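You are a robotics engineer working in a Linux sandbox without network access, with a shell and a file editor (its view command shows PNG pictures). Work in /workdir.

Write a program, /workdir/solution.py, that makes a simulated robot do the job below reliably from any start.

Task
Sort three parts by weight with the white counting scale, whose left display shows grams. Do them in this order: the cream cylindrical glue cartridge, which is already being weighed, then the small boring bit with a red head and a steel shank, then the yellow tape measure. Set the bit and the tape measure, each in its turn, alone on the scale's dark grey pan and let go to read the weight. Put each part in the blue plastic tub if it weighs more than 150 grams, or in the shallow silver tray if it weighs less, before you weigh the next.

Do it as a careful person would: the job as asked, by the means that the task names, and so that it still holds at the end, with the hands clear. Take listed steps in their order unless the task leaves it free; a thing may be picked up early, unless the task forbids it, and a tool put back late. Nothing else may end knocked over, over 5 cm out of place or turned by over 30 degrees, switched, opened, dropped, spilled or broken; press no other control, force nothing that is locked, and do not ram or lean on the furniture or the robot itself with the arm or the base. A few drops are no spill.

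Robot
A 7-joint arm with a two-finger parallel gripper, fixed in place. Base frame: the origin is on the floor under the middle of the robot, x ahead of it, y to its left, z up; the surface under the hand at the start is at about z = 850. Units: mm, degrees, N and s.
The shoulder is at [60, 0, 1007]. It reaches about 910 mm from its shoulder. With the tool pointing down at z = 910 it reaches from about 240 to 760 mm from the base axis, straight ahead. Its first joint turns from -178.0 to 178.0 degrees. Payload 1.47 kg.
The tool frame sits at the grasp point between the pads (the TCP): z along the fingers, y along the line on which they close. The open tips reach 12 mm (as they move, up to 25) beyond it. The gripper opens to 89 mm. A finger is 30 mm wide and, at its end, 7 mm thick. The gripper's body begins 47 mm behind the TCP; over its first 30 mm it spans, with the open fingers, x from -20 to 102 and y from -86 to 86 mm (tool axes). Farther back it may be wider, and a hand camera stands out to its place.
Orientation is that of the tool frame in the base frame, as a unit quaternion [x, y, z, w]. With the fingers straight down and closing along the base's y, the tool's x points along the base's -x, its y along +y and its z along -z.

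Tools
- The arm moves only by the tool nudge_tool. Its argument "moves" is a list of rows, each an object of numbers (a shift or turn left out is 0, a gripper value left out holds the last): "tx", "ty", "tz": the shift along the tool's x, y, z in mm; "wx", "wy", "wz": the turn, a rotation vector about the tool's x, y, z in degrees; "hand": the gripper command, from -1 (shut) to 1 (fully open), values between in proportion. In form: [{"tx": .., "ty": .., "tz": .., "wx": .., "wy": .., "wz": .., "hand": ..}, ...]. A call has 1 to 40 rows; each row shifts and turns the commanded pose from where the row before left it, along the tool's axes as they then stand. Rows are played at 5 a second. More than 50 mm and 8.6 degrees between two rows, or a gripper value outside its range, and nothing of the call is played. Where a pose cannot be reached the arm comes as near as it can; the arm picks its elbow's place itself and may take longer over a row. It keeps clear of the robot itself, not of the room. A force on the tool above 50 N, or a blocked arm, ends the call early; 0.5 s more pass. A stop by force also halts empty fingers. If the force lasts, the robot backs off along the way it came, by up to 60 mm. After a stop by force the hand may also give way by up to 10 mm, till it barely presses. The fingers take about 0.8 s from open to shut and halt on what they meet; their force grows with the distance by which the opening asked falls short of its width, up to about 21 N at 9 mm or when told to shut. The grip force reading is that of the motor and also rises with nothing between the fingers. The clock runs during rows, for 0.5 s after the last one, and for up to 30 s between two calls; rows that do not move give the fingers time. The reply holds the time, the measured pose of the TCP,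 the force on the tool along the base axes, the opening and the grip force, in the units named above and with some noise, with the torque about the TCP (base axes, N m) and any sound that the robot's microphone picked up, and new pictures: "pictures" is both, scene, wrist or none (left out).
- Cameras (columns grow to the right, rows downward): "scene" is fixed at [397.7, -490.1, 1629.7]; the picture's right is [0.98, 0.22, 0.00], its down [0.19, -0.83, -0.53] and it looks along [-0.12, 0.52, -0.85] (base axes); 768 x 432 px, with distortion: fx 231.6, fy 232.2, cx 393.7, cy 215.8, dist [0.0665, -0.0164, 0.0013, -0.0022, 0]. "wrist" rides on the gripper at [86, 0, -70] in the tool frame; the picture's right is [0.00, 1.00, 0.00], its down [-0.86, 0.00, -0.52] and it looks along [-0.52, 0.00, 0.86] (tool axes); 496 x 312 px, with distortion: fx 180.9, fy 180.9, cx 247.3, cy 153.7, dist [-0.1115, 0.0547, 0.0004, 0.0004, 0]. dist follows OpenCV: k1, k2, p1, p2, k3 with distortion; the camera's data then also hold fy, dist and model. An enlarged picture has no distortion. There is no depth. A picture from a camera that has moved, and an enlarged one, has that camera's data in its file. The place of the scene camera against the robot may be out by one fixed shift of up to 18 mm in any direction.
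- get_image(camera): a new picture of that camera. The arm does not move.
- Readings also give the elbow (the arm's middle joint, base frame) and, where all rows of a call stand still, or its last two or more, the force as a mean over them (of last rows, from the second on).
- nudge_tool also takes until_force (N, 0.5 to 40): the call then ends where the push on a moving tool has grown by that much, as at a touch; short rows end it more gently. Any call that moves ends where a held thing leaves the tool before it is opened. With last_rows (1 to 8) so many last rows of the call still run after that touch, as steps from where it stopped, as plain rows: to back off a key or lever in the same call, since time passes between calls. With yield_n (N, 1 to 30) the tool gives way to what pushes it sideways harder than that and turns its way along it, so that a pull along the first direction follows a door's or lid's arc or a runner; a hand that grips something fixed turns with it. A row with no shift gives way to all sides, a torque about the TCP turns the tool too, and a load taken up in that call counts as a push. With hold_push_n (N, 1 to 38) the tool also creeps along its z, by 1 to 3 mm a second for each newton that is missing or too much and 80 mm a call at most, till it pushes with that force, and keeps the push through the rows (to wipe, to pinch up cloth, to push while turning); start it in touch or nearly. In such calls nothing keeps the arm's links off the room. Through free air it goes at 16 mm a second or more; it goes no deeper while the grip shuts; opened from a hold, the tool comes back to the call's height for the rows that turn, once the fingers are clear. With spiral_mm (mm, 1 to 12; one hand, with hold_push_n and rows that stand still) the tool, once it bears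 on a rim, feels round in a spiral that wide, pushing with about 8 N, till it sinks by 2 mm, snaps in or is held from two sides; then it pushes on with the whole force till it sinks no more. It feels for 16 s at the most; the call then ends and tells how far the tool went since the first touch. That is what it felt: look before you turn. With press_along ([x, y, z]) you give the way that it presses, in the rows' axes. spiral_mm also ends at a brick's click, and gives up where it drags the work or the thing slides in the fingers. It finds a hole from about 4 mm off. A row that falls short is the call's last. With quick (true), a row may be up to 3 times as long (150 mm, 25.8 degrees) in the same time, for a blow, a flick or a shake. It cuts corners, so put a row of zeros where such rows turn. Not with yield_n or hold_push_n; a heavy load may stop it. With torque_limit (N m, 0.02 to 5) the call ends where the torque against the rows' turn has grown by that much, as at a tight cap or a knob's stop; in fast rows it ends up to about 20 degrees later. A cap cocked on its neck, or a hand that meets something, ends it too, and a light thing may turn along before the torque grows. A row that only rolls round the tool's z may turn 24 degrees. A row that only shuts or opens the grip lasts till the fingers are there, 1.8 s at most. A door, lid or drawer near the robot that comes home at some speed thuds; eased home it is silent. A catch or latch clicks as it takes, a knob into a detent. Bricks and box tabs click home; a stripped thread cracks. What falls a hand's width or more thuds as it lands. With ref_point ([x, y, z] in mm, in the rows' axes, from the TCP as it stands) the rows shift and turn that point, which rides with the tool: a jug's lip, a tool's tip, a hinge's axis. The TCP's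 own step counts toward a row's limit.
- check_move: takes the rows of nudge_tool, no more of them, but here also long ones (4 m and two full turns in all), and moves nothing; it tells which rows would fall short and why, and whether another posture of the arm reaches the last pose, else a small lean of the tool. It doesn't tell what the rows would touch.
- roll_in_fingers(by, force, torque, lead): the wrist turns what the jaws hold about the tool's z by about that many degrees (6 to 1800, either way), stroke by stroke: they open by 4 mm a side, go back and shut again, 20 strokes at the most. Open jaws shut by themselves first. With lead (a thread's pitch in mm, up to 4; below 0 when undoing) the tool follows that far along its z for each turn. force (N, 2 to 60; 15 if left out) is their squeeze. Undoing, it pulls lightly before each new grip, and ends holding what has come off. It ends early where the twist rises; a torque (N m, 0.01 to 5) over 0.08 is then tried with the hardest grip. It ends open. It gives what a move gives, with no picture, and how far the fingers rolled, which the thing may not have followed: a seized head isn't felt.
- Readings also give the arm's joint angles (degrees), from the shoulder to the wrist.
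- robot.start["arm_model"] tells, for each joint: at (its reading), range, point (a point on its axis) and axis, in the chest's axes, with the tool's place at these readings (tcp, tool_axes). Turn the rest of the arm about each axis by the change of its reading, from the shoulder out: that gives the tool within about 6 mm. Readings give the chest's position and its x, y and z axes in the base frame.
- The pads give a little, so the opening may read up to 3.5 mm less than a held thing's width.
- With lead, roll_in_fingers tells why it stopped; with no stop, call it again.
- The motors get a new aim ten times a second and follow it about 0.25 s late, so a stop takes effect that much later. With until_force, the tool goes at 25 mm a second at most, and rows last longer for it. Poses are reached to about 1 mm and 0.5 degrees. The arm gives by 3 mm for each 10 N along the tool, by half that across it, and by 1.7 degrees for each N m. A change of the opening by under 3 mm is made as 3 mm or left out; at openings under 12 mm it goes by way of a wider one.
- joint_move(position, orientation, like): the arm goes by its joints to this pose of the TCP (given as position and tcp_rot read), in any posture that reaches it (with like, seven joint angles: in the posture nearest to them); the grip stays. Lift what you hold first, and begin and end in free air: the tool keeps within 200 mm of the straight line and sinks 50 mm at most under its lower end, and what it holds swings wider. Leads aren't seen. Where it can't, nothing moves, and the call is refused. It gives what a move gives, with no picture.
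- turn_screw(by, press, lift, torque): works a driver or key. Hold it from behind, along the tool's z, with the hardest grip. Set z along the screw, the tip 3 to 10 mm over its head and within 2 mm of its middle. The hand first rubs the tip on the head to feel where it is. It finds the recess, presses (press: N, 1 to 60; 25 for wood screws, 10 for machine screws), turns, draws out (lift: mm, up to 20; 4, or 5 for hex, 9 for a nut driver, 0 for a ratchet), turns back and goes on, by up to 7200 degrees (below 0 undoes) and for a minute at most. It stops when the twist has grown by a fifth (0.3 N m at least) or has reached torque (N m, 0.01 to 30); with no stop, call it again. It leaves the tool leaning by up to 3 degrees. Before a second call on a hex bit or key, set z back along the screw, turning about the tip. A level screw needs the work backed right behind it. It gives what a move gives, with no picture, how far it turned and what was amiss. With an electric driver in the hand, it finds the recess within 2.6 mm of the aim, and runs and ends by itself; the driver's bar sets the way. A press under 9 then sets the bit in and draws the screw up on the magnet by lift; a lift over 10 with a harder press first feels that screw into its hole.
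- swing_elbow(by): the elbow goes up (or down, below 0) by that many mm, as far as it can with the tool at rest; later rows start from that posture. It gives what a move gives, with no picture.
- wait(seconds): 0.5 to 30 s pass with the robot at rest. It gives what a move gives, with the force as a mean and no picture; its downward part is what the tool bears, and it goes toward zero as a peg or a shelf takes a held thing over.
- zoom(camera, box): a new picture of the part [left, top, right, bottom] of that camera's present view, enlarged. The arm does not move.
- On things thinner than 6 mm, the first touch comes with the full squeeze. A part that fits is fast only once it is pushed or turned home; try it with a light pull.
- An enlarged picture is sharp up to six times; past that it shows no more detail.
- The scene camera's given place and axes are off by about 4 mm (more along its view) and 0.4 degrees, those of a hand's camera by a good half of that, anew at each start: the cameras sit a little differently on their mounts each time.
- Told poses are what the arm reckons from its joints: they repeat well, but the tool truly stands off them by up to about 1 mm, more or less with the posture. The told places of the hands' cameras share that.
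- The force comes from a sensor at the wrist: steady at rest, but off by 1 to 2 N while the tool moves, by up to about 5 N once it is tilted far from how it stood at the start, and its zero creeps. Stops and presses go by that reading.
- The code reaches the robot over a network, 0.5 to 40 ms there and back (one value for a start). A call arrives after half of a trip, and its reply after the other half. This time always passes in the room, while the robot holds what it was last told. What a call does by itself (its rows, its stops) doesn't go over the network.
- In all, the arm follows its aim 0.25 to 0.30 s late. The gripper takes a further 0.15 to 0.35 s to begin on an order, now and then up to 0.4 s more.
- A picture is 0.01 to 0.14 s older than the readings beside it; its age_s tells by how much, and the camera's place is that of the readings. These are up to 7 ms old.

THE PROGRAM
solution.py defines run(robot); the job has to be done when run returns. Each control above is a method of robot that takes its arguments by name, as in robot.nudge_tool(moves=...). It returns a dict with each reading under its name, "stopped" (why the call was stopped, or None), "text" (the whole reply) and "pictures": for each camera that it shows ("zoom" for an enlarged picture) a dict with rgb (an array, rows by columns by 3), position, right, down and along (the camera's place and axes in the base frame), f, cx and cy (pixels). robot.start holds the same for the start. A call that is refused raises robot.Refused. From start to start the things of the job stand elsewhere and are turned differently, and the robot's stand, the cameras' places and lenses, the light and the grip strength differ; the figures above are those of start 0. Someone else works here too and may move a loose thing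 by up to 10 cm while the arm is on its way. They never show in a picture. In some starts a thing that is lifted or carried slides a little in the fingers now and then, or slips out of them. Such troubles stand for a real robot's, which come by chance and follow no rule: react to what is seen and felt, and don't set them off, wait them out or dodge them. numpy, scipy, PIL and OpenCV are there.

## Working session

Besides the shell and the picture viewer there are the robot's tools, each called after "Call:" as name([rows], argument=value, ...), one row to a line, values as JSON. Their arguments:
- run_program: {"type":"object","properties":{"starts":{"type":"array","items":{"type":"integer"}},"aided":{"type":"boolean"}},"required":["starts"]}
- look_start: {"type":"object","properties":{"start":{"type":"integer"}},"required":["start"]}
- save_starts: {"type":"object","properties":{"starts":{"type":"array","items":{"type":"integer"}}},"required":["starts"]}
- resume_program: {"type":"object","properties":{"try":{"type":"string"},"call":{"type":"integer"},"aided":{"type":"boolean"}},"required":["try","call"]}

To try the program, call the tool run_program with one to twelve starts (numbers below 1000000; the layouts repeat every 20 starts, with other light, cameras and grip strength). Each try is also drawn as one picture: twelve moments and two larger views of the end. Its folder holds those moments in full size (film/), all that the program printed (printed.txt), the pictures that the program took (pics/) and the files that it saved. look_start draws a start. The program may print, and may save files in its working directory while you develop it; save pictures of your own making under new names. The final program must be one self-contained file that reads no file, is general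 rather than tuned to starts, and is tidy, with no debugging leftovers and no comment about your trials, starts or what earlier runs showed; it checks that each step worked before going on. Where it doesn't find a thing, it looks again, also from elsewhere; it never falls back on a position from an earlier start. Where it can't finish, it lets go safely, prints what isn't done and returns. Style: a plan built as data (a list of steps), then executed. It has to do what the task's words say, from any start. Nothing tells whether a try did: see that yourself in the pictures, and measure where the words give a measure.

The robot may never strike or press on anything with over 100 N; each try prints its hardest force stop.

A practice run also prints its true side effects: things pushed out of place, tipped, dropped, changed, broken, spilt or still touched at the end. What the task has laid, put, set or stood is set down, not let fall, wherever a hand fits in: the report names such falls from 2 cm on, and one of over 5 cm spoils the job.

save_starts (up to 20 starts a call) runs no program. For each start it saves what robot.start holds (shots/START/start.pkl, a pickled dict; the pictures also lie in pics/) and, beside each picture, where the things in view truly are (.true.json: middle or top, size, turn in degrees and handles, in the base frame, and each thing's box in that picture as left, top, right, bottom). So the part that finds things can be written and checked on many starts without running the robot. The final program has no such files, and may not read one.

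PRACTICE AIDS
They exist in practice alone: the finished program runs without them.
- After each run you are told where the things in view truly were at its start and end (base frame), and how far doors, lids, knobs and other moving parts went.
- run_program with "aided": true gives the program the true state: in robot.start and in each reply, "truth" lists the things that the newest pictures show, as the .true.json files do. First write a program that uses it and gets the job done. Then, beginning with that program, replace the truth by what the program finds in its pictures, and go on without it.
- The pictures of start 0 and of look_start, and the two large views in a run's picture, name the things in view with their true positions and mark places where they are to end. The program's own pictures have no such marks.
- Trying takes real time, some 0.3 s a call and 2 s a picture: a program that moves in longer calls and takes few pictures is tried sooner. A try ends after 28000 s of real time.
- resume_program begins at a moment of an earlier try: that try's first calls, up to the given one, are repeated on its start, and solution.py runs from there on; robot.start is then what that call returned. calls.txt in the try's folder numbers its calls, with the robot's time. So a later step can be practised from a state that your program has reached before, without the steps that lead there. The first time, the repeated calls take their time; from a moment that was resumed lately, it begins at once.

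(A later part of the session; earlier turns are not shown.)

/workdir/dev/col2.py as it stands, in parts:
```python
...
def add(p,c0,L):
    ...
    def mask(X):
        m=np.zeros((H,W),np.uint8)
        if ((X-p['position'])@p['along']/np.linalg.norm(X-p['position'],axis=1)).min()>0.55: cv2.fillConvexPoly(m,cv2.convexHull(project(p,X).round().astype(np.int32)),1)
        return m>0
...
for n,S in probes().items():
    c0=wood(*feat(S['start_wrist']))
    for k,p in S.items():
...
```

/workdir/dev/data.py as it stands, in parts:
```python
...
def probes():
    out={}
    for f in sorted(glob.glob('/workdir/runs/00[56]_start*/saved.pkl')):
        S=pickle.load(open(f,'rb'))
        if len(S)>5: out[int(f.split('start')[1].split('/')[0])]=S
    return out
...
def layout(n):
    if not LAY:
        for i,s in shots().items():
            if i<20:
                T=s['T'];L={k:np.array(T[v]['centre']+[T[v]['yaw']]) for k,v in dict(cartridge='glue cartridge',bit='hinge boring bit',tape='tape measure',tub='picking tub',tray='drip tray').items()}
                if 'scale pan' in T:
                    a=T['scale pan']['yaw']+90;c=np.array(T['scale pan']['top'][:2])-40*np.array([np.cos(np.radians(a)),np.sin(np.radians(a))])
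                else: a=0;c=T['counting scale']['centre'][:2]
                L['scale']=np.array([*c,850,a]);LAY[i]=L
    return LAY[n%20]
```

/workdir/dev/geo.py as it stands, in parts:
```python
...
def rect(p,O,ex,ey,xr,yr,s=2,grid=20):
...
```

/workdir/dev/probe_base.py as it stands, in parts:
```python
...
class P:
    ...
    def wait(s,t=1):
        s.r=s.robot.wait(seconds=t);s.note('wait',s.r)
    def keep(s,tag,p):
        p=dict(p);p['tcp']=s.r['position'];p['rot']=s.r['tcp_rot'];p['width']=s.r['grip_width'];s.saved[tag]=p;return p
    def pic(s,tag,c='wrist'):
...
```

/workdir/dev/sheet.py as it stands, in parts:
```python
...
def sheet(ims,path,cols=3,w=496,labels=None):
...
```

View /tmp/a.png

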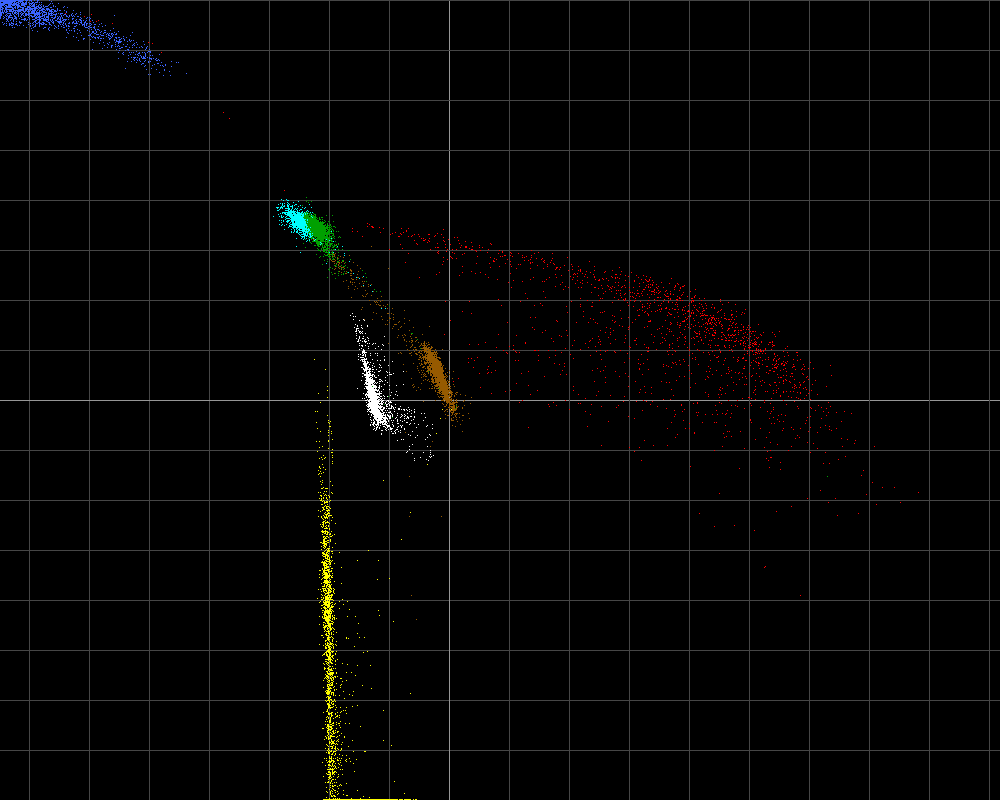

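```bash
cd /workdir/dev; cat > glyphs.py <<'EOF'
import pickle;from sheet import *;from geo import *;from data import *
S=pickle.load(open('../runs/004_start18/saved.pkl','rb'))
txt=['233','420','478','478','620','770','926','1063','1226','1328','1428','1713','1823','2060']
def window(p,v0,v1):
    im=rect(p,[450,100,850],[0,-1,0],[0,0,-1],(-v0-30,-v1+30),(-100,0),s=4,grid=0)
    m=((im[...,1]<70)|(im[...,0]>1.35*im[...,1].astype(float)+10))&(im.sum(2)>0)
    m=cv2.morphologyEx(m.astype(np.uint8),cv2.MORPH_CLOSE,np.ones((5,5)));m=cv2.morphologyEx(m,cv2.MORPH_OPEN,np.ones((21,21)))
    c=max(cv2.findContours(m,cv2.RETR_EXTERNAL,cv2.CHAIN_APPROX_NONE)[0],key=cv2.contourArea)[:,0].astype(np.float32)
    q=np.array([c[np.argmax(c@d)] for d in((-1,-1),(1,-1),(1,1),(-1,1))]);w=(v0-v1)*4
    return cv2.warpPerspective(im,cv2.getPerspectiveTransform(q,np.float32([[0,0],[w,0],[w,120],[0,120]])),(w,120))
G={};ims=[]
def take(w,t):
    ims.append(w);r=w[...,0].astype(np.float32);r=(r>0.62*np.percentile(r,92)).astype(np.float32);xs=np.flatnonzero(r[8:-8,8:-8].sum(0)>1)+8;ys=np.flatnonzero(r[5:-5,8:-8].sum(1)>1)+5
    print(t,(xs[0]+xs[-1]-w.shape[1])/8,(xs[-1]-xs[0])/4,ys[0]/4,ys[-1]/4)
    for i,ch in enumerate(t):
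        x0=w.shape[1]/2+(i-len(t)/2)*19.2*4;G.setdefault(ch,[]).append(cv2.getRectSubPix(r,(77,120),(x0+38,59.5)))
for i,t in enumerate(txt): take(window(S['press%d'%i],127,41),t)
take(window(S['disp0'],127,41),'197');take(window(S['disp1'],127,41),'290');take(window(S['press2'],17,-54),'53')
sheet(ims,'/tmp/b.png',cols=6,w=172)
T=[cv2.resize(np.mean(G[str(d)],0),(12,20),interpolation=cv2.INTER_AREA) for d in range(10)]
s='\n'.join(' '.join(''.join('#' if v>0.66 else '+' if v>0.3 else '.' for v in t[r]) for t in T) for r in range(20));print(s);open('glyphs.txt','w').write(s)
P=probes();L=layout(29)
def top(p,P_,z):
    a=np.radians(P_[3]);return rect(p,[P_[0],P_[1],z],[np.cos(a),np.sin(a),0],[np.sin(a),-np.cos(a),0],(-150,150),(-110,110),s=1.3,grid=20)
sheet([top(P[29]['picking tub_far'],L['tub'],920),top(P[29]['picking tub_far'],L['tub'],853),top(P[29]['drip tray_far'],L['tray'],890),top(P[29]['drip tray_far'],L['tray'],852)],'/tmp/a.png',cols=4,w=390)
EOF
python3 glyphs.py
```

```text
233 -0.125 57.25 2.0 28.0
420 -0.625 57.75 2.25 28.0
478 -0.5 58.0 2.25 28.0
478 -0.5 58.0 2.25 28.0
620 -0.25 57.0 2.25 28.0
770 -0.125 56.75 2.25 28.0
926 -0.125 57.25 2.25 28.0
1063 0.125 72.25 2.75 27.25
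1226 0.125 72.25 2.75 27.25
1328 0.25 72.5 2.75 27.25
1428 0.25 72.5 2.75 27.25
1713 0.125 72.25 3.0 27.25
1823 0.125 72.25 2.75 27.25
2060 -0.5 73.0 2.75 27.25
197 0.0 55.5 2.25 28.0
290 -0.125 56.75 2.25 28.0
53 -0.25 37.5 2.25 28.0
............ ............ ............ ............ ............ ............ ............ ............ ............ ............
............ ............ ............ ............ ............ ............ ............ ............ ............ ....+++.....
...+#####... ....+###.... ..+######... ..+######... ......####.. .#########+. ...+#####... +##########. ...######+.. ..+######...
..########.. ...+####.... .+########.. .+########.. .....#####.. .#########+. ..+#######.. +##########. .+########+. .+########..
..###++###+. ..######.... .####++###+. .####+####+. ....+#####.. .###++++++.. .+####+###+. .##########. .####++####. .####++###+.
.+###..+###. .+##+###.... .###...+###. +###...+###. ....######.. .###........ .###+..+##.. .......+###. .###+..+###. +###...+###.
.###+...###. .+#..###.... .+++...+###. .++....+###. ...+######.. .###........ .###........ .......###.. .###...+###. +###....###.
.###....###+ .....###.... .......+###. .......###+. ...##++###.. .###.+#++... +###........ ......+##+.. .###+..+###. +###....###.
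.###....###+ .....###.... .......###+. .....+####.. ..###.+###.. +#########.. +########+.. ......###... .+###+####+. +###...+###.
.###....###+ .....###.... ......####.. ....#####... .+##+.+###.. +#########+. +#########+. .....###+... ..+######+.. +###+..####+
.###....###+ .....###.... .....####... ....#####+.. .###..+###.. +###+++####. +####++####. .....###.... ..########.. .##########.
.###....###+ .....###.... ....####.... .....++###+. +##...+###.. .++....+###+ +###...+###. ....###+.... .###+..+###. ..#########.
.###....###+ .....###.... ...####..... .......+###. ###+++####++ ........###+ +###....###. ....###+.... +###....###+ ...+##+.###.
.###+...###. .....###.... ..####...... .+++....###+ ############ ........###+ +###....###. ...+###..... +###....###+ ........###.
.###+..+###. .....###.... .####....... +###...+###+ ############ +##+....###. .###+..+###. ...+###..... +###....###+ .+++...+###.
.+###++###+. ..+++###+++. +####++++++. +####++####. ......+###.. +###+..####. .+###++###+. ...###+..... .###+..+###+ .###+.+###+.
..########.. .+#########+ +##########. .#########+. ......+###.. .#########+. ..########.. ...###+..... .#########+. .#########..
...######+.. .+#########+ +##########. ..#######+.. ......+###.. ..#######+.. ...######+.. ...###...... ..+######+.. ..#######...
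....++++.... ............ ..++.++..... ....++++.... .......++... ...++##+.... .....+++.... ...+++...... ....++++.... ...+###+....
............ ............ ............ ............ ............ ............ ............ ............ ............ ............
```

View /tmp/a.png

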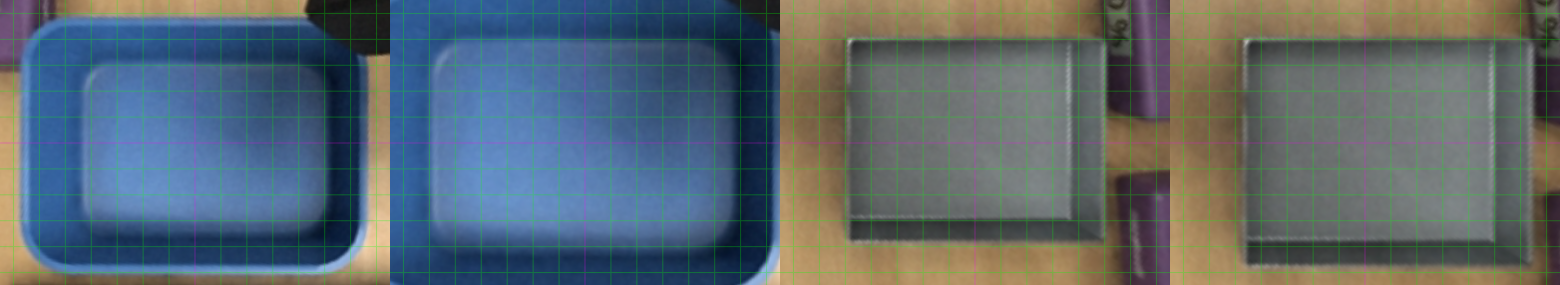

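```bash
cd /workdir/dev; sed -i 's/    for i,ch in enumerate(t):/    for i,ch in enumerate(t if len(t)<4 else ""):/' glyphs.py; python3 glyphs.py >/dev/null
cat > main.py <<'EOF'
"""Weigh three parts on the counting scale and sort them into the tub or the tray.

Things are found by colour and located by fitting their known shapes to the
outlines in the pictures.  A height map of the bench guides the hand.  Units are
mm, degrees, N and g.  A thing's pose is (x, y, height it rests on, yaw).
"""
from dataclasses import dataclass, replace

import cv2
import numpy as np
from scipy.spatial.transform import Rotation

PLAN = [
    ("survey", None),
    ("weigh", "glue cartridge"),
    ("sort", "glue cartridge"),
    ("weigh", "boring bit"),
    ("sort", "boring bit"),
    ("weigh", "tape measure"),
    ("sort", "tape measure"),
    ("confirm", None),
]
LIMIT_GRAMS = 150
ATTEMPTS = 8

BENCH_Z = 850.0
SHOULDER = np.array([60.0, 0.0, 1007.0])
CAMERA_IN_TOOL = np.array([86.0, 0.0, -70.0])
CAMERA_LEAN = 31.0
FULL_OPENING = 89.0
MAX_TWIST = 138.0
PITCHES = (0, 10, 20, 30, 40, 50)
UP = np.array([0.0, 0.0, 1.0])


class Setback(Exception):
    """A move did not work out; look again and retry."""


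class GiveUp(Exception):
    """The step cannot be finished."""


# ------------------------------------------------------------------ shapes

def heading(angle):
    return np.array([np.cos(np.radians(angle)), np.sin(np.radians(angle)), 0.0])


def wrap(angle):
    return (angle + 180.0) % 360.0 - 180.0


def azimuth(point):
    return np.degrees(np.arctan2(point[1] - SHOULDER[1], point[0] - SHOULDER[0]))


def polar(angle, radius, z):
    return np.array([*SHOULDER[:2], z]) + radius * heading(angle)


def frame(yaw):
    return np.array([heading(yaw), heading(yaw + 90), UP])


def to_base(points, pose):
    return np.asarray(points, float) @ frame(pose[3]) + pose[:3]


def to_local(points, pose):
    return (np.asarray(points, float) - pose[:3]) @ frame(pose[3]).T


def circle(radius, x=0.0, y=0.0):
    return np.array([heading(a)[:2] * radius + (x, y) for a in range(0, 360, 15)])


def rectangle(x0, x1, y0, y1, corner=0.0):
    points = [(x0 + corner, y0 + corner), (x1 - corner, y0 + corner),
              (x1 - corner, y1 - corner), (x0 + corner, y1 - corner)]
    return np.vstack([circle(corner, *p) for p in points]) if corner else np.array(points, float)


def prism(outline, z0, z1):
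    return np.array([(x, y, z) for z in (z0, z1) for x, y in outline])


def on_side(outline, thickness):
    """A prism lying with its axis along y."""
    return np.array([(x, y, z - outline[:, 1].min())
                     for y in (-thickness / 2, thickness / 2) for x, z in outline])


@dataclass(frozen=True, eq=False)
class Stance:
    """One way in which a part can rest, and how to grip it then."""
    body: np.ndarray      # corners of the coloured body
    radius: float         # room that the whole part takes
    height: float
    grip_height: float
    grip_width: float
    headings: tuple       # usable hand yaws relative to the part's; empty for any
    yaw_period: float     # turn after which it looks the same; 0 if round


TAPE_OUTLINE = np.vstack([circle(31.5), [(46.5, 0.0)]])
TAPE_ON_EDGE = np.vstack([circle(31.5), [(34.0, -31.5)]])
PART_COLOURS = {"glue cartridge": "cream", "boring bit": "red", "tape measure": "yellow"}
STANCES = {
    "glue cartridge": (
        Stance(prism(circle(31), 0, 60), 31, 60, 40, 62, (), 0),
        Stance(on_side(circle(31), 60), 43, 62, 36, 61, (0, 90, 180, 270), 180)),
    "boring bit": (
        Stance(prism(circle(17.5), 0, 10), 18, 62, 46, 10, (), 0),
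        Stance(on_side(circle(17.5), 12), 50, 35, 17, 35, (90, 270), 180)),
    "tape measure": (
        Stance(prism(TAPE_OUTLINE, 1, 32), 44, 34, 18, 63,
               (0, -15, 15, -30, 30, 180, 165, 195, 150, 210), 360),
        Stance(on_side(TAPE_ON_EDGE, 32), 40, 64, 38, 33, (0, 180), 360)),
}


@dataclass(frozen=True, eq=False)
class Station:
    """A box-like thing that parts are set on or in."""
    colour: str
    body: np.ndarray
    size: tuple
    height: float
    floor: tuple          # (x0, x1, y0, y1) of the surface that takes parts
    floor_height: float
    best_spots: tuple


STATIONS = {
    "scale": Station("grey", np.vstack([prism(rectangle(-200, -115, -138, 138), 8, 86),
                                        prism(rectangle(-110, 190, -135, 135), 8, 86)]),
                     (392, 276), 86, (-110, 190, -135, 135), 86, ((0, 0),)),
    "tub": Station("blue", np.vstack([prism(rectangle(-132, 132, -97, 97, 33), 66, 70),
                                      prism(rectangle(-116, 116, -81, 81, 25), 0, 1)]),
                   (264, 194), 70, (-110, 110, -76, 76), 4, ((-50, 0), (50, 0))),
    "tray": Station("grey", prism(rectangle(-100, 100, -80, 80), 0, 40),
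                    (200, 160), 40, (-94, 94, -74, 74), 3, ((-30, 0), (0, 0), (30, 0))),
}
# Features of the scale in its own frame; its front faces -x.
TARE_BUTTON = prism(circle(12.5, -160, 90), 88, 100)
DIAL = prism(rectangle(-230, -198, -122, -78), 25, 66)
GRAMS_WINDOW = np.array([(-200, 127, 65.5), (-200, 41, 65.5), (-200, 41, 35.5), (-200, 127, 35.5)])
DISPLAYS = prism(rectangle(-203, -197, -58, 131), 31, 70)
HOUSING_END = -115.0


@dataclass
class Sighting:
    stance: Stance
    pose: np.ndarray
    match: float

    @property
    def middle(self):
        return self.pose[:3] + UP * self.stance.height / 2


# -------------------------------------------------------------------- hand

@dataclass(frozen=True, eq=False)
class HandPose:
    """TCP position, heading of the camera side, and lean of the fingers toward it."""
    position: np.ndarray
    yaw: float
    pitch: float

    @property
    def axes(self):
        out, lean = heading(self.yaw), np.radians(self.pitch)
        return np.array([out * np.cos(lean) + UP * np.sin(lean), heading(self.yaw - 90),
                         out * np.sin(lean) - UP * np.cos(lean)])

    @property
    def twist(self):
        return wrap(self.yaw - azimuth(self.position))

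    def at_height(self, z):
        return replace(self, position=np.array([*self.position[:2], z]))

    def carry(self, points):
        return points @ self.axes + self.position

    def stretch(self):
        """Distance from the shoulder to the wrist joint."""
        axis = self.axes[2]
        flange = self.position - 247 * axis - SHOULDER
        along = flange @ axis
        return np.hypot(along, np.linalg.norm(flange - along * axis) - 76)

    def in_reach(self):
        return 270 < self.stretch() < 636 and abs(self.twist) <= MAX_TWIST


def tip_reach(opening):
    """How far the finger tips stand out beyond the TCP."""
    return 25 - 13 * (max(opening - 10, 0) / 79) ** 2


def finger_blocks(opening):
    """Corners of the convex pieces of both fingers, in tool axes."""
    half, tip, spread = opening / 2, tip_reach(opening), opening / FULL_OPENING
    knuckle_y, knuckle_z = 54 + 33 * spread, -40 - 27 * spread
    profiles = [[(half, tip), (half + 8, tip), (half + 15, tip - 14), (half + 15, tip - 46), (half, tip - 46)],
                [(half + 16, tip - 36), (knuckle_y, knuckle_z), (50, knuckle_z - 25), (half / 2, -47)]]
    return [np.array([(x, side * y, z) for x in (-16, 16) for y, z in profile])
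            for side in (-1, 1) for profile in profiles]


def hand_points(opening):
    """Points on the edges and undersides of the hand, in tool axes."""
    points = []
    for block in finger_blocks(opening):
        for face in np.split(block, 2):
            edge = np.vstack([np.linspace(a, b, 4, endpoint=False) for a, b in zip(face, np.roll(face, -1, 0))])
            points += [edge, edge * (0, 1, 1)]
    for x0, x1, y, z in ((-27, 27, 52, -47), (-32, 32, 52, -85), (-58, -34, 22, -82), (-38, 38, 52, -135),
                         (70, 104, 19, -60), (80, 110, 19, -82), (36, 76, 10, -98), (-45, 45, 45, -190)):
        points.append([(u, v, z) for u in np.linspace(x0, x1, 4) for v in np.linspace(-y, y, 2 + y // 9)])
    return np.unique(np.vstack(points).round(1), axis=0)


# ------------------------------------------------------------------ vision

def chroma(rgb):
    """Log red/green and log blue/green, which shading leaves alone, and the brightness."""
    smooth = cv2.GaussianBlur(rgb.astype(np.float32), (0, 0), 0.8) + 3
    return np.log(smooth[..., 0] / smooth[..., 1]), np.log(smooth[..., 2] / smooth[..., 1]), smooth.max(2)


def wood_chroma(rgb):
    """The bench's colour in this picture, as the reference for the camera's colour cast."""
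    a, b, bright = chroma(rgb)
    orange = (a > 0.1) & (a < 0.42) & (b < -0.18) & (b > -0.65) & (bright > 70) & (bright < 250)
    if orange.sum() < 500:
        raise GiveUp("the bench is not in view")
    centre = np.median(a[orange]), np.median(b[orange])
    for _ in range(4):
        near = orange & (abs(a - centre[0]) < 0.05) & (abs(b - centre[1]) < 0.08)
        centre = a[near].mean(), b[near].mean()
    return centre


def disc(radius):
    return cv2.getStructuringElement(cv2.MORPH_ELLIPSE, (2 * radius + 1,) * 2)


def signed_distance(mask):
    """Distance to the mask's edge in cells, negative inside."""
    mask = mask.astype(np.uint8)
    outside = cv2.distanceTransform(1 - mask, cv2.DIST_L2, 5)
    inside = cv2.distanceTransform(mask, cv2.DIST_L2, 5)
    return np.where(mask, 0.5 - np.minimum(inside, 1e4), np.minimum(outside, 1e4) - 0.5)


def sample(image, pixels, interpolation=cv2.INTER_LINEAR):
    grid = np.atleast_3d(pixels.T).T.astype(np.float32) if pixels.ndim == 2 else pixels.astype(np.float32)
    values = cv2.remap(image, grid, None, interpolation, borderMode=cv2.BORDER_REPLICATE)
    return values[0] if pixels.ndim == 2 else values


class Camera:
    """The geometry of one picture."""

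    def __init__(self, picture):
        self.rgb = np.ascontiguousarray(picture["rgb"])
        self.shape = self.rgb.shape[:2]
        self.origin = np.array(picture["position"], float)
        self.axes = np.array([picture["right"], picture["down"], picture["along"]], float)
        self.focal = np.array([picture["f"], picture.get("fy", picture["f"])], float)
        self.centre = np.array([picture["cx"], picture["cy"]], float)
        self.distortion = np.array(picture.get("dist", np.zeros(5)), float)

    def pinhole(self, points):
        local = (points - self.origin) @ self.axes.T
        return local[..., :2] / np.maximum(local[..., 2:], 1e-3)

    def project(self, points):
        flat = self.pinhole(points)
        x, y = flat[..., 0], flat[..., 1]
        k1, k2, p1, p2, _ = self.distortion
        r2 = x * x + y * y
        near = np.minimum(r2, 4.5)
        gain = 1 + near * (k1 + k2 * near)
        slant = near / np.maximum(r2, 1e-9)
        bent = np.stack([x * gain + slant * (2 * p1 * x * y + p2 * (r2 + 2 * x * x)),
                         y * gain + slant * (2 * p2 * x * y + p1 * (r2 + 2 * y * y))], -1)
        return np.clip(bent * self.focal + self.centre, -5000, 5000)

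    def on_level(self, pixel, z):
        """Where a pixel's ray meets a level, or None."""
        stop = (cv2.TERM_CRITERIA_COUNT, 30, 0)
        bent = ((np.array(pixel, float) - self.centre) / self.focal).reshape(1, 1, 2)
        flat = cv2.undistortPointsIter(bent, np.eye(3), self.distortion, None, None, stop).ravel()
        ray = np.append(flat, 1) @ self.axes
        return self.origin + ray * (z - self.origin[2]) / ray[2] if ray[2] < -0.1 else None

    def pixel_size(self, point):
        return max((point - self.origin) @ self.axes[2], 20.0) / self.focal[0]

    def outline(self, corners, count=72):
        """Points along a convex body's outline, and their outward normals in the picture."""
        flat = self.pinhole(corners)
        order = cv2.convexHull(flat.astype(np.float32), returnPoints=False).ravel()
        edges = flat[np.roll(order, -1)] - flat[order]
        lengths = np.linalg.norm(edges, axis=1) + 1e-9
        ends = np.cumsum(lengths)
        marks = (np.arange(count) + 0.5) / count * ends[-1]
        index = np.searchsorted(ends, marks)
        left = ((ends[index] - marks) / lengths[index])[:, None]
        points = corners[order[index]] * left + corners[np.roll(order, -1)[index]] * (1 - left)
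        return points, edges[index, ::-1] * (1, -1) / lengths[index, None]

    def cover(self, corners):
        """Mask of the pixels that a convex body covers."""
        mask = np.zeros(self.shape, np.uint8)
        if ((corners - self.origin) @ self.axes[2]).min() > 5:
            polygon = self.project(self.outline(corners, 200)[0])
            cv2.fillPoly(mask, [polygon.round().astype(np.int32)], 1)
        return mask > 0


class View(Camera):
    """A picture sorted into colours, less what the hand and its load hide."""

    def __init__(self, picture, wood, hiding=()):
        super().__init__(picture)
        a, b, bright = chroma(self.rgb)
        a, b, lit = a - wood[0], b - wood[1], bright > 38
        sallow = -(a + 0.62 * b)
        yellow = lit & (sallow > 0.1) & ((b < -0.17) | ((a < -0.175) & (b < 0.08)))
        self.colours = {
            "wood": lit & (abs(sallow) < 0.06) & (b < 0.17) & (b > -0.2),
            "cream": lit & (sallow > 0.06) & (b < 0.17) & (b > -0.2) & ~yellow,
            "yellow": yellow,
            "red": lit & (sallow < -0.25) & (b < 0.38) & (a > 0.12),
            "blue": (a < -0.38) & (b > 0.52),
            "grey": (b >= 0.17) & (b < 0.52) & (a < 0.0) & (a > -0.42),
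        }
        hidden = np.zeros(self.shape, np.uint8)
        for corners in hiding:
            hidden |= self.cover(corners)
        if hiding:
            hidden[int(0.88 * self.shape[0]):] = 1
        self.open = np.pad(cv2.dilate(hidden, disc(7))[2:-2, 2:-2] == 0, 2)

    def sees(self, pixels):
        return sample(self.open.view(np.uint8), pixels, cv2.INTER_NEAREST) > 0


def fit(pose, targets, turn=True):
    """Move a pose until its bodies' outlines lie on the edges of their masks.

    A target is (view, signed distance to the mask, corners, lowest height that counts).
    Returns the pose, how well the outlines match (0 to 1) and the share of them in view.
    """
    pose = np.array(pose, float)
    steps = np.array([(1, 0, 0, 0), (0, 1, 0, 0), (0, 0, 0, 1)], float)[:3 if turn else 2]
    for slack in (30, 24, 16, 12, 8, 6, 5, 5, None):
        slopes, gaps, grains, shown = [], [], [], []
        for view, distance, corners, lowest in targets:
            points, normals = view.outline(to_base(corners, pose))
            local, pixels = to_local(points, pose), view.project(points)
            grain = view.pixel_size(points.mean(0))
            counts = local[:, 2] >= lowest
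            keep = counts & view.sees(pixels)
            moved = [view.project(to_base(local, pose + step)) - pixels for step in steps]
            slopes.append(np.stack([(m * normals).sum(1) for m in moved], 1)[keep] * grain)
            gaps.append(sample(distance, pixels)[keep] * grain)
            grains.append(np.full(keep.sum(), grain))
            shown.append(keep.sum() / max(counts.sum(), 1))
        slope, gap, grain = np.vstack(slopes), np.concatenate(gaps), np.concatenate(grains)
        if len(gap) < 12:
            return pose, 0.0, 0.0
        if slack is None:
            return pose, np.exp(-0.5 * (gap / np.maximum(1.8, grain)) ** 2).mean(), max(shown)
        weight = np.maximum(1 - (gap / np.maximum(slack, 3 * grain)) ** 2, 0) ** 2
        normal = slope.T @ (slope * weight[:, None]) + 0.3 * np.eye(len(steps))
        pose -= np.linalg.solve(normal, slope.T @ (weight * gap)) @ steps


# ----------------------------------------------------------------- display

GLYPH_ROWS = """
@@GLYPHS@@
"""
INK = {".": 0.0, "+": 0.5, "#": 1.0}
GLYPHS = [np.array([[INK[c] for c in row.split()[digit]] for row in GLYPH_ROWS.split("\n")[1:-1]], np.float32)
          for digit in range(10)]
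DIGIT_PITCH = 19.2
PIXELS_PER_MM = 3


def window_ink(camera, scale_pose):
    """The grams window seen square on, as a map of its lit strokes, or None."""
    corners = to_base(GRAMS_WINDOW, scale_pose)
    across, down = corners[1] - corners[0], corners[3] - corners[0]
    size = (np.linalg.norm([across, down], axis=1) * PIXELS_PER_MM).round().astype(int)
    u, v = np.meshgrid(np.arange(-50, size[0] + 50) / size[0], np.arange(-50, size[1] + 50) / size[1])
    face = sample(camera.rgb, camera.project(corners[0] + u[..., None] * across + v[..., None] * down))
    red, green = face[..., 0].astype(float), face[..., 1].astype(float)
    glass = ((green < 0.45 * np.percentile(green, 70)) | (red > 1.45 * green + 10)).astype(np.uint8)
    glass = cv2.morphologyEx(glass, cv2.MORPH_CLOSE, np.ones((5, 5)))
    cv2.drawContours(glass, cv2.findContours(glass, cv2.RETR_EXTERNAL, cv2.CHAIN_APPROX_NONE)[0], -1, 1, -1)
    glass = cv2.morphologyEx(glass, cv2.MORPH_OPEN, np.ones((25, 25)))
    contours = cv2.findContours(glass, cv2.RETR_EXTERNAL, cv2.CHAIN_APPROX_NONE)[0]
    edge = max(contours, key=cv2.contourArea, default=None)
    if edge is None or not 0.75 < cv2.contourArea(edge) / size.prod() < 1.3:
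        return None
    edge = edge[:, 0].astype(np.float32)
    square = np.float32([(0, 0), (1, 0), (1, 1), (0, 1)])
    found = np.array([edge[np.argmax(edge @ (corner - 0.5))] for corner in square])
    warp = cv2.getPerspectiveTransform(found, square * size.astype(np.float32))
    window = cv2.warpPerspective(face[..., 0], warp, tuple(size)).astype(np.float32)
    window = np.pad(window[3:-3, 4:-4], ((3, 3), (4, 4)))
    return np.clip(window / max(np.percentile(window, 97), 60) * 2.5 - 1, 0, 1)


def read_number(ink):
    """The centred number in a window, or None unless its digits explain all of the ink."""
    best, best_match = None, 0.85
    height, width = ink.shape
    padded = np.pad(ink, 8)
    for count, zoom in ((1, 1.0), (2, 1.0), (3, 1.0), (4, 0.95)):
        size = round(DIGIT_PITCH * PIXELS_PER_MM * zoom), round(height * zoom)
        glyphs = [cv2.resize(glyph, size) for glyph in GLYPHS]
        drawn, text = np.zeros_like(padded), ""
        for place in range(count):
            left, top = round(width / 2 + (place - count / 2) * size[0]) + 3, (height - size[1]) // 2 + 3
            cell = padded[top:top + size[1] + 10, left:left + size[0] + 10]
            scores = [cv2.minMaxLoc(cv2.matchTemplate(cell, glyph, cv2.TM_CCOEFF_NORMED)) for glyph in glyphs]
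            digit = int(np.argmax([score[1] for score in scores]))
            x, y = np.add(scores[digit][3], (left, top))
            drawn[y:y + size[1], x:x + size[0]] += glyphs[digit]
            text += str(digit) if scores[digit][1] > 0.78 else "?"
        match = (drawn * padded).sum() / (np.linalg.norm(drawn) * np.linalg.norm(padded) + 1e-6)
        if text.isdigit() and match > best_match:
            best, best_match = int(text), match
    return best


# ------------------------------------------------------------------- bench

class Bench:
    """What is known of the bench: its extent, the things on it, and how high they stand."""

    CELL = 4.0
    CORNER = np.array([-900.0, -1100.0])
    LEVELS = BENCH_Z + np.arange(0, 217, 12)
    LAYER = 6.0

    def __init__(self):
        x, y = np.meshgrid(np.arange(self.CORNER[0], 1150, self.CELL), np.arange(self.CORNER[1], 1100, self.CELL))
        self.ground = np.stack([x, y, np.full(x.shape, BENCH_Z)], -1)
        self.nearby = np.hypot(x - SHOULDER[0], y - SHOULDER[1]) < 1050
        self.top = np.zeros(x.shape, bool)
        self.ceiling = np.full(x.shape, self.LEVELS[-1], np.float32)
        self.stations = {}
        self.parts = {}

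    def cells(self, points):
        index = ((points[..., :2] - self.CORNER) / self.CELL).round().astype(int)
        return np.clip(index[..., 1], 0, self.top.shape[0] - 1), np.clip(index[..., 0], 0, self.top.shape[1] - 1)

    def footprint(self, corners, grow=0):
        mask = np.zeros(self.top.shape, np.uint8)
        rows, columns = self.cells(corners)
        cv2.fillConvexPoly(mask, cv2.convexHull(np.stack([columns, rows], 1).astype(np.int32)), 1)
        return cv2.dilate(mask, disc(grow)) > 0

    def evidence(self, views, colour, height):
        """For each cell, whether the views show a colour at that height (+1) or not (-1)."""
        votes, voters = np.zeros(self.top.shape, np.float32), np.zeros(self.top.shape, np.float32)
        for view in views:
            pixels = view.project(self.ground + UP * height)
            seen = view.sees(pixels)
            votes += seen * (2.0 * sample(view.colours[colour].view(np.uint8), pixels, cv2.INTER_NEAREST) - 1)
            voters += seen
        return votes / np.maximum(voters, 1) * self.nearby

    def find_top(self, views):
        wood = np.any([self.evidence([view], "wood", 0) > 0 for view in views], axis=0)
        wood = cv2.morphologyEx(wood.astype(np.uint8), cv2.MORPH_OPEN, disc(4))
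        count, labels, stats, _ = cv2.connectedComponentsWithStats(wood)
        if count < 2:
            raise GiveUp("the bench is not in view")
        areas = stats[1:, cv2.CC_STAT_AREA]
        self.top = self.footprint(self.ground[np.isin(labels, 1 + np.flatnonzero(areas > 0.2 * areas.max()))])

    def find_station(self, name, views):
        """Search the views for a station; keep its pose if its outline fits."""
        station = STATIONS[name]
        votes = self.evidence(views, station.colour, station.height) * self.top
        for other, pose in self.stations.items():
            if other == "scale" != name:
                votes[self.footprint(to_base(STATIONS[other].body, pose))] = -1
        distances = [signed_distance(view.colours[station.colour]) for view in views]
        targets = [(view, d, station.body, station.height - 5) for view, d in zip(views, distances)]
        flips = (0,)
        if name == "scale":
            targets += [(view, signed_distance(view.colours["blue"]), TARE_BUTTON, 0) for view in views]
            flips = (0, 180)
        fits = [fit(guess + (0, 0, 0, flip), targets) for guess in self.rectangles(votes, station.size) for flip in flips]
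        pose, match, shown = max(fits, key=lambda result: result[1], default=(None, 0, 0))
        if match < 0.5 or shown < 0.5:
            return False
        self.stations[name] = pose
        return True

    def rectangles(self, votes, size):
        """Poses of the few rectangles of this size that stand out most in the votes."""
        cell = 2 * self.CELL
        votes = cv2.blur(votes, (3, 3))[::2, ::2]
        span = np.arange(-int(0.85 * size[0] / cell), int(0.85 * size[0] / cell) + 1) * cell
        offsets = np.stack(np.meshgrid(span, span), -1)
        yaws, scores = range(0, 180, 5), []
        for yaw in yaws:
            beyond = (abs(offsets @ frame(yaw)[:2, :2].T) - np.divide(size, 2)).max(-1)
            inside, ring = beyond < 0, (beyond > 0) & (beyond < 24)
            scores.append(cv2.filter2D(votes, -1, np.float32(inside / inside.sum() - ring / ring.sum())))
        best_yaw, score = np.argmax(scores, 0), np.max(scores, 0)
        for _ in range(3):
            _, peak, _, (column, row) = cv2.minMaxLoc(score)
            if peak < 0.6:
                return
            yield np.append(self.ground[2 * row, 2 * column], yaws[best_yaw[row, column]])
            cv2.circle(score, (column, row), 8, 0, -1)

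    def station_under(self, point):
        for name, pose in self.stations.items():
            if np.all(abs(to_local(point, pose)[:2]) < np.divide(STATIONS[name].size, 2)):
                return name
        return None

    def level_under(self, point):
        name = self.station_under(point)
        return BENCH_Z + (STATIONS[name].floor_height if name else 0)

    def find_part(self, name, view):
        """The best fit of a part to the patches of its colour in a view, or None."""
        colour = view.colours[PART_COLOURS[name]] & view.open
        scale = self.stations["scale"]
        if to_local(view.origin, scale)[0] < DISPLAYS[0, 0] and PART_COLOURS[name] == "red":
            colour = colour & ~view.cover(to_base(DISPLAYS, scale))
        sightings = [sighting for patch in self.patches(colour, view, STANCES[name][0])
                     for sighting in self.explain(patch, view, STANCES[name])]
        return max(sightings, key=lambda sighting: sighting.match, default=None)

    @staticmethod
    def patches(colour, view, stance):
        """Convex masks round the clusters of a colour, largest first."""
        width = np.ptp(stance.body[:, 1]) * view.focal[0] / max(view.origin[2] - BENCH_Z, 100)
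        solid = cv2.morphologyEx(colour.astype(np.uint8), cv2.MORPH_OPEN, disc(int(width / 16)))
        count, labels, stats, _ = cv2.connectedComponentsWithStats(cv2.dilate(solid, disc(1 + int(width / 6))))
        for label in 1 + np.argsort(-stats[1:, cv2.CC_STAT_AREA])[:8]:
            points = cv2.findNonZero(solid * (labels == label))
            if len(points) >= 12:
                yield cv2.fillConvexPoly(np.zeros_like(solid), cv2.convexHull(points), 1)

    def explain(self, patch, view, stances):
        """Each stance and level in which a part would give this patch."""
        pixel = cv2.findNonZero(patch)[:, 0].mean(0)
        distance = signed_distance(patch)
        for rank, stance in enumerate(stances):
            for level in (BENCH_Z, BENCH_Z + STATIONS["scale"].floor_height):
                spot = view.on_level(pixel, level + stance.body[:, 2].mean())
                if spot is None or not self.top[self.cells(spot)]:
                    continue
                start = np.array([*spot[:2], level, 0.0])
                area = view.cover(to_base(stance.body, start)).sum()
                if not 0.3 * area < patch.sum() < 2.5 * area:
                    continue
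                if abs(self.level_under(spot) - level) < 10:
                    start[2] = self.level_under(spot)
                fits = [fit(start + (0, 0, 0, yaw), [(view, distance, stance.body, -1)], stance.yaw_period > 0)
                        for yaw in np.arange(0, max(stance.yaw_period, 1), 45)]
                pose, match, shown = max(fits, key=lambda result: result[1])
                rim = to_base(prism(circle(12), 0, 0), pose)
                if match > 0.6 and shown > 0.6 and any(abs(self.level_under(p) - level) < 10 for p in rim):
                    yield Sighting(stance, pose, match * shown ** 0.25 - 0.06 * rank)

    def carve(self, view):
        """Lower the height bound of every cell that this view sees over."""
        ends = np.where(cv2.erode(view.colours["wood"].view(np.uint8), disc(1)), BENCH_Z, np.inf).astype(np.float32)
        for name, pose in self.stations.items():
            station = STATIONS[name]
            lid = view.cover(to_base(station.body[station.body[:, 2] == station.height], pose))
            ends[lid & view.colours[station.colour]] = BENCH_Z + station.height
        ends[~view.open] = np.inf
        for level in self.LEVELS[self.LEVELS < view.origin[2] - 30]:
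            rows, columns = np.nonzero(self.top & (self.ceiling > level))
            pixels = view.project(self.ground[rows, columns] + UP * (level - BENCH_Z)).round().astype(int)
            clear = ends[np.clip(pixels[:, 1], 0, ends.shape[0] - 1), np.clip(pixels[:, 0], 0, ends.shape[1] - 1)] <= level
            self.ceiling[rows[clear], columns[clear]] = level

    def heights(self, without=None):
        """The height map, with the known things drawn in from their shapes."""
        known = np.zeros(self.top.shape, bool)
        drawn = np.full(self.top.shape, BENCH_Z, np.float32)
        for name, pose in self.stations.items():
            station = STATIONS[name]
            known |= self.footprint(to_base(station.body, pose), 4)
            drawn[self.footprint(to_base(station.body, pose))] = BENCH_Z + station.height
            drawn[self.footprint(to_base(prism(rectangle(*station.floor), 0, 0), pose))] = BENCH_Z + station.floor_height
        solids = [(None, to_base(body, self.stations["scale"])) for body in (TARE_BUTTON, DIAL)]
        solids += [(name, to_base(np.vstack([part.stance.body, prism(circle(min(part.stance.radius, 31)), 0, part.stance.height)]), part.pose))
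                   for name, part in self.parts.items()]
        for name, corners in solids:
            known |= self.footprint(corners, 3)
            if name is None or name != without:
                covered = self.footprint(corners)
                drawn[covered] = np.maximum(drawn[covered], corners[:, 2].max())
        unknown = np.where(self.top & ~known & (self.ceiling > BENCH_Z + 12), self.ceiling, BENCH_Z).astype(np.float32)
        return np.maximum(drawn, cv2.morphologyEx(unknown, cv2.MORPH_OPEN, disc(2)))

    def clearance(self, level, without):
        """A function giving how far points are, sideways, from what stands above a level."""
        heights = self.heights(without)
        layers = np.array([signed_distance(heights > level + self.LAYER * max(k - 1, 1)) * self.CELL for k in range(36)])

        def measure(points):
            layer = np.clip((points[..., 2] - level) // self.LAYER, 0, len(layers) - 1).astype(int)
            return layers[(layer, *self.cells(points))].min(-1)
        return measure

    def headroom(self):
        """A function giving how far points are above everything near them."""
        heights = cv2.dilate(self.heights(), disc(5))
        return lambda points: (points[..., 2] - heights[self.cells(points)]).min(-1)


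# --------------------------------------------------------------------- arm

class Arm:
    """Moves of the arm and the gripper, with the latest readings."""

    def __init__(self, robot):
        self.robot = robot
        self.reading = robot.start

    @property
    def opening(self):
        return self.reading["grip_width"]

    @property
    def rotation(self):
        return Rotation.from_quat(self.reading["tcp_rot"])

    @property
    def pose(self):
        x, y, z = self.rotation.as_matrix().T
        return HandPose(np.array(self.reading["position"], float), np.degrees(np.arctan2(y[0], -y[1])),
                        np.degrees(np.arctan2(x[2], -z[2])))

    def rows(self, path):
        position, rotation, rows = self.pose.position, self.rotation, []
        for pose in path:
            goal = Rotation.from_matrix(pose.axes.T)
            steps = [*rotation.inv().apply(pose.position - position), *(rotation.inv() * goal).as_rotvec(degrees=True)]
            rows.append(dict(zip(("tx", "ty", "tz", "wx", "wy", "wz"), map(float, steps))))
            position, rotation = pose.position, goal
        return rows

    def play(self, rows, **options):
        self.reading = self.robot.nudge_tool(moves=rows, **options)
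        return self.reading["stopped"]

    def follow(self, path, gently=False):
        """Travel through closely spaced poses with a soft start and stop."""
        step, turn = (24, 5.0) if gently else (40, 7.5)
        effort = np.cumsum([0] + [max(np.linalg.norm(b.position - a.position) / step,
                                      np.hypot(wrap(b.yaw - a.yaw), b.pitch - a.pitch) / turn, 1e-6)
                                  for a, b in zip(path, path[1:])])
        count = int(effort[-1]) + 3
        speeds = np.minimum(np.minimum(np.arange(count), np.arange(count)[::-1]) + 1, 3) / 3
        marks = np.cumsum(speeds) / speeds.sum() * effort[-1]
        table = np.array([(*pose.position, pose.yaw, pose.pitch) for pose in path])
        table[:, 3] = np.unwrap(table[:, 3], period=360)
        stops = [HandPose(row[:3], row[3], row[4]) for row in np.array([np.interp(marks, effort, c) for c in table.T]).T]
        for first in range(0, count, 38):
            stopped = self.play(self.rows(stops[first:first + 38]) + [{"tx": 0.0}] * 2)
            if stopped:
                raise Setback(stopped)
        if np.linalg.norm(self.pose.position - path[-1].position) > 12:
            raise Setback("the arm fell short")

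    def go(self, goal, gently=False):
        self.follow([self.pose, goal], gently)

    def feel(self, goal, force, step):
        """Creep straight to a pose; returns why it stopped early, or None."""
        start = self.pose.position
        count = int(np.clip(np.linalg.norm(goal.position - start) / step + 1, 1, 40))
        path = [replace(goal, position=p) for p in np.linspace(start, goal.position, count + 1)[1:]]
        return self.play(self.rows(path), until_force=force)

    def unwind(self, goal):
        """Reach a pose with the elbow up and the wrist in the middle of its range."""
        self.reading = self.robot.joint_move(
            position=goal.position.tolist(), orientation=Rotation.from_matrix(goal.axes.T).as_quat().tolist(),
            like=[float(azimuth(goal.position)), -20, 0, 100, 0, 130, float(-goal.twist)])

    def set_opening(self, opening):
        self.play([{"hand": float(np.clip(2 * opening / FULL_OPENING - 1, -1, 1))}])

    def rest(self, seconds=0.5):
        """Stand still; returns the upward force on the tool."""
        self.reading = self.robot.wait(seconds=seconds)
        return self.reading["mean force"][2]


# --------------------------------------------------------------------- job

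class Job:
    """The steps of the plan and the skills that they share."""

    def __init__(self, robot):
        self.robot = robot
        self.arm = Arm(robot)
        self.bench = Bench()
        self.wood = {}
        self.grams = {}
        self.load = None
        self.survey_poses = []

    # ---- steps

    def survey(self):
        """Find the bench, the scale and the two bins."""
        pictures = self.robot.start["pictures"]
        self.wood = {camera: wood_chroma(pictures[camera]["rgb"]) for camera in ("wrist", "scene")}
        views = [self.view_of(pictures["wrist"])]
        self.bench.find_top(views + [View(pictures["scene"], self.wood["scene"])])
        spots = self.bench.ground[self.bench.top]
        spots = spots[np.linalg.norm(spots - SHOULDER, axis=1) < 850]
        angles = np.linspace(*np.percentile(azimuth(spots.T), (8, 92)), 5)
        self.survey_poses = [HandPose(polar(angle, 420, BENCH_Z + 340), angle, 40) for angle in angles]
        self.arm.unwind(self.survey_poses[0])
        for detour in (0, 70, -70):
            for pose in self.survey_poses:
                self.arm.go(replace(pose, position=pose.position + detour * heading(pose.yaw)))
                views.append(self.look())
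            self.bench.find_top(views)
            missing = [name for name in STATIONS if not self.bench.find_station(name, views)]
            if not missing:
                break
        else:
            raise GiveUp("cannot find the " + " or the ".join(missing))
        for view in views:
            self.bench.carve(view)
        self.note_parts(views)

    def weigh(self, name):
        """Have the part lie free and wholly on the pan, and read its weight."""
        def attempt():
            if not self.on_pan(name):
                self.locate(name)
            if not self.on_pan(name):
                self.transfer(name, "scale")
                self.locate(name)
            if not self.on_pan(name):
                raise Setback("it is not on the pan")
            grams = self.read_scale()
            self.locate(name)
            if not self.on_pan(name) or grams == 0:
                raise Setback("it did not stay on the pan")
            self.grams[name] = grams
        self.persist(attempt)
        print(f"{name}: {self.grams[name]} g, for the {self.bin_for(name)}")

    def sort(self, name):
        """Put the part in the bin that its weight calls for, and see that it is there."""
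        def attempt():
            self.locate(name)
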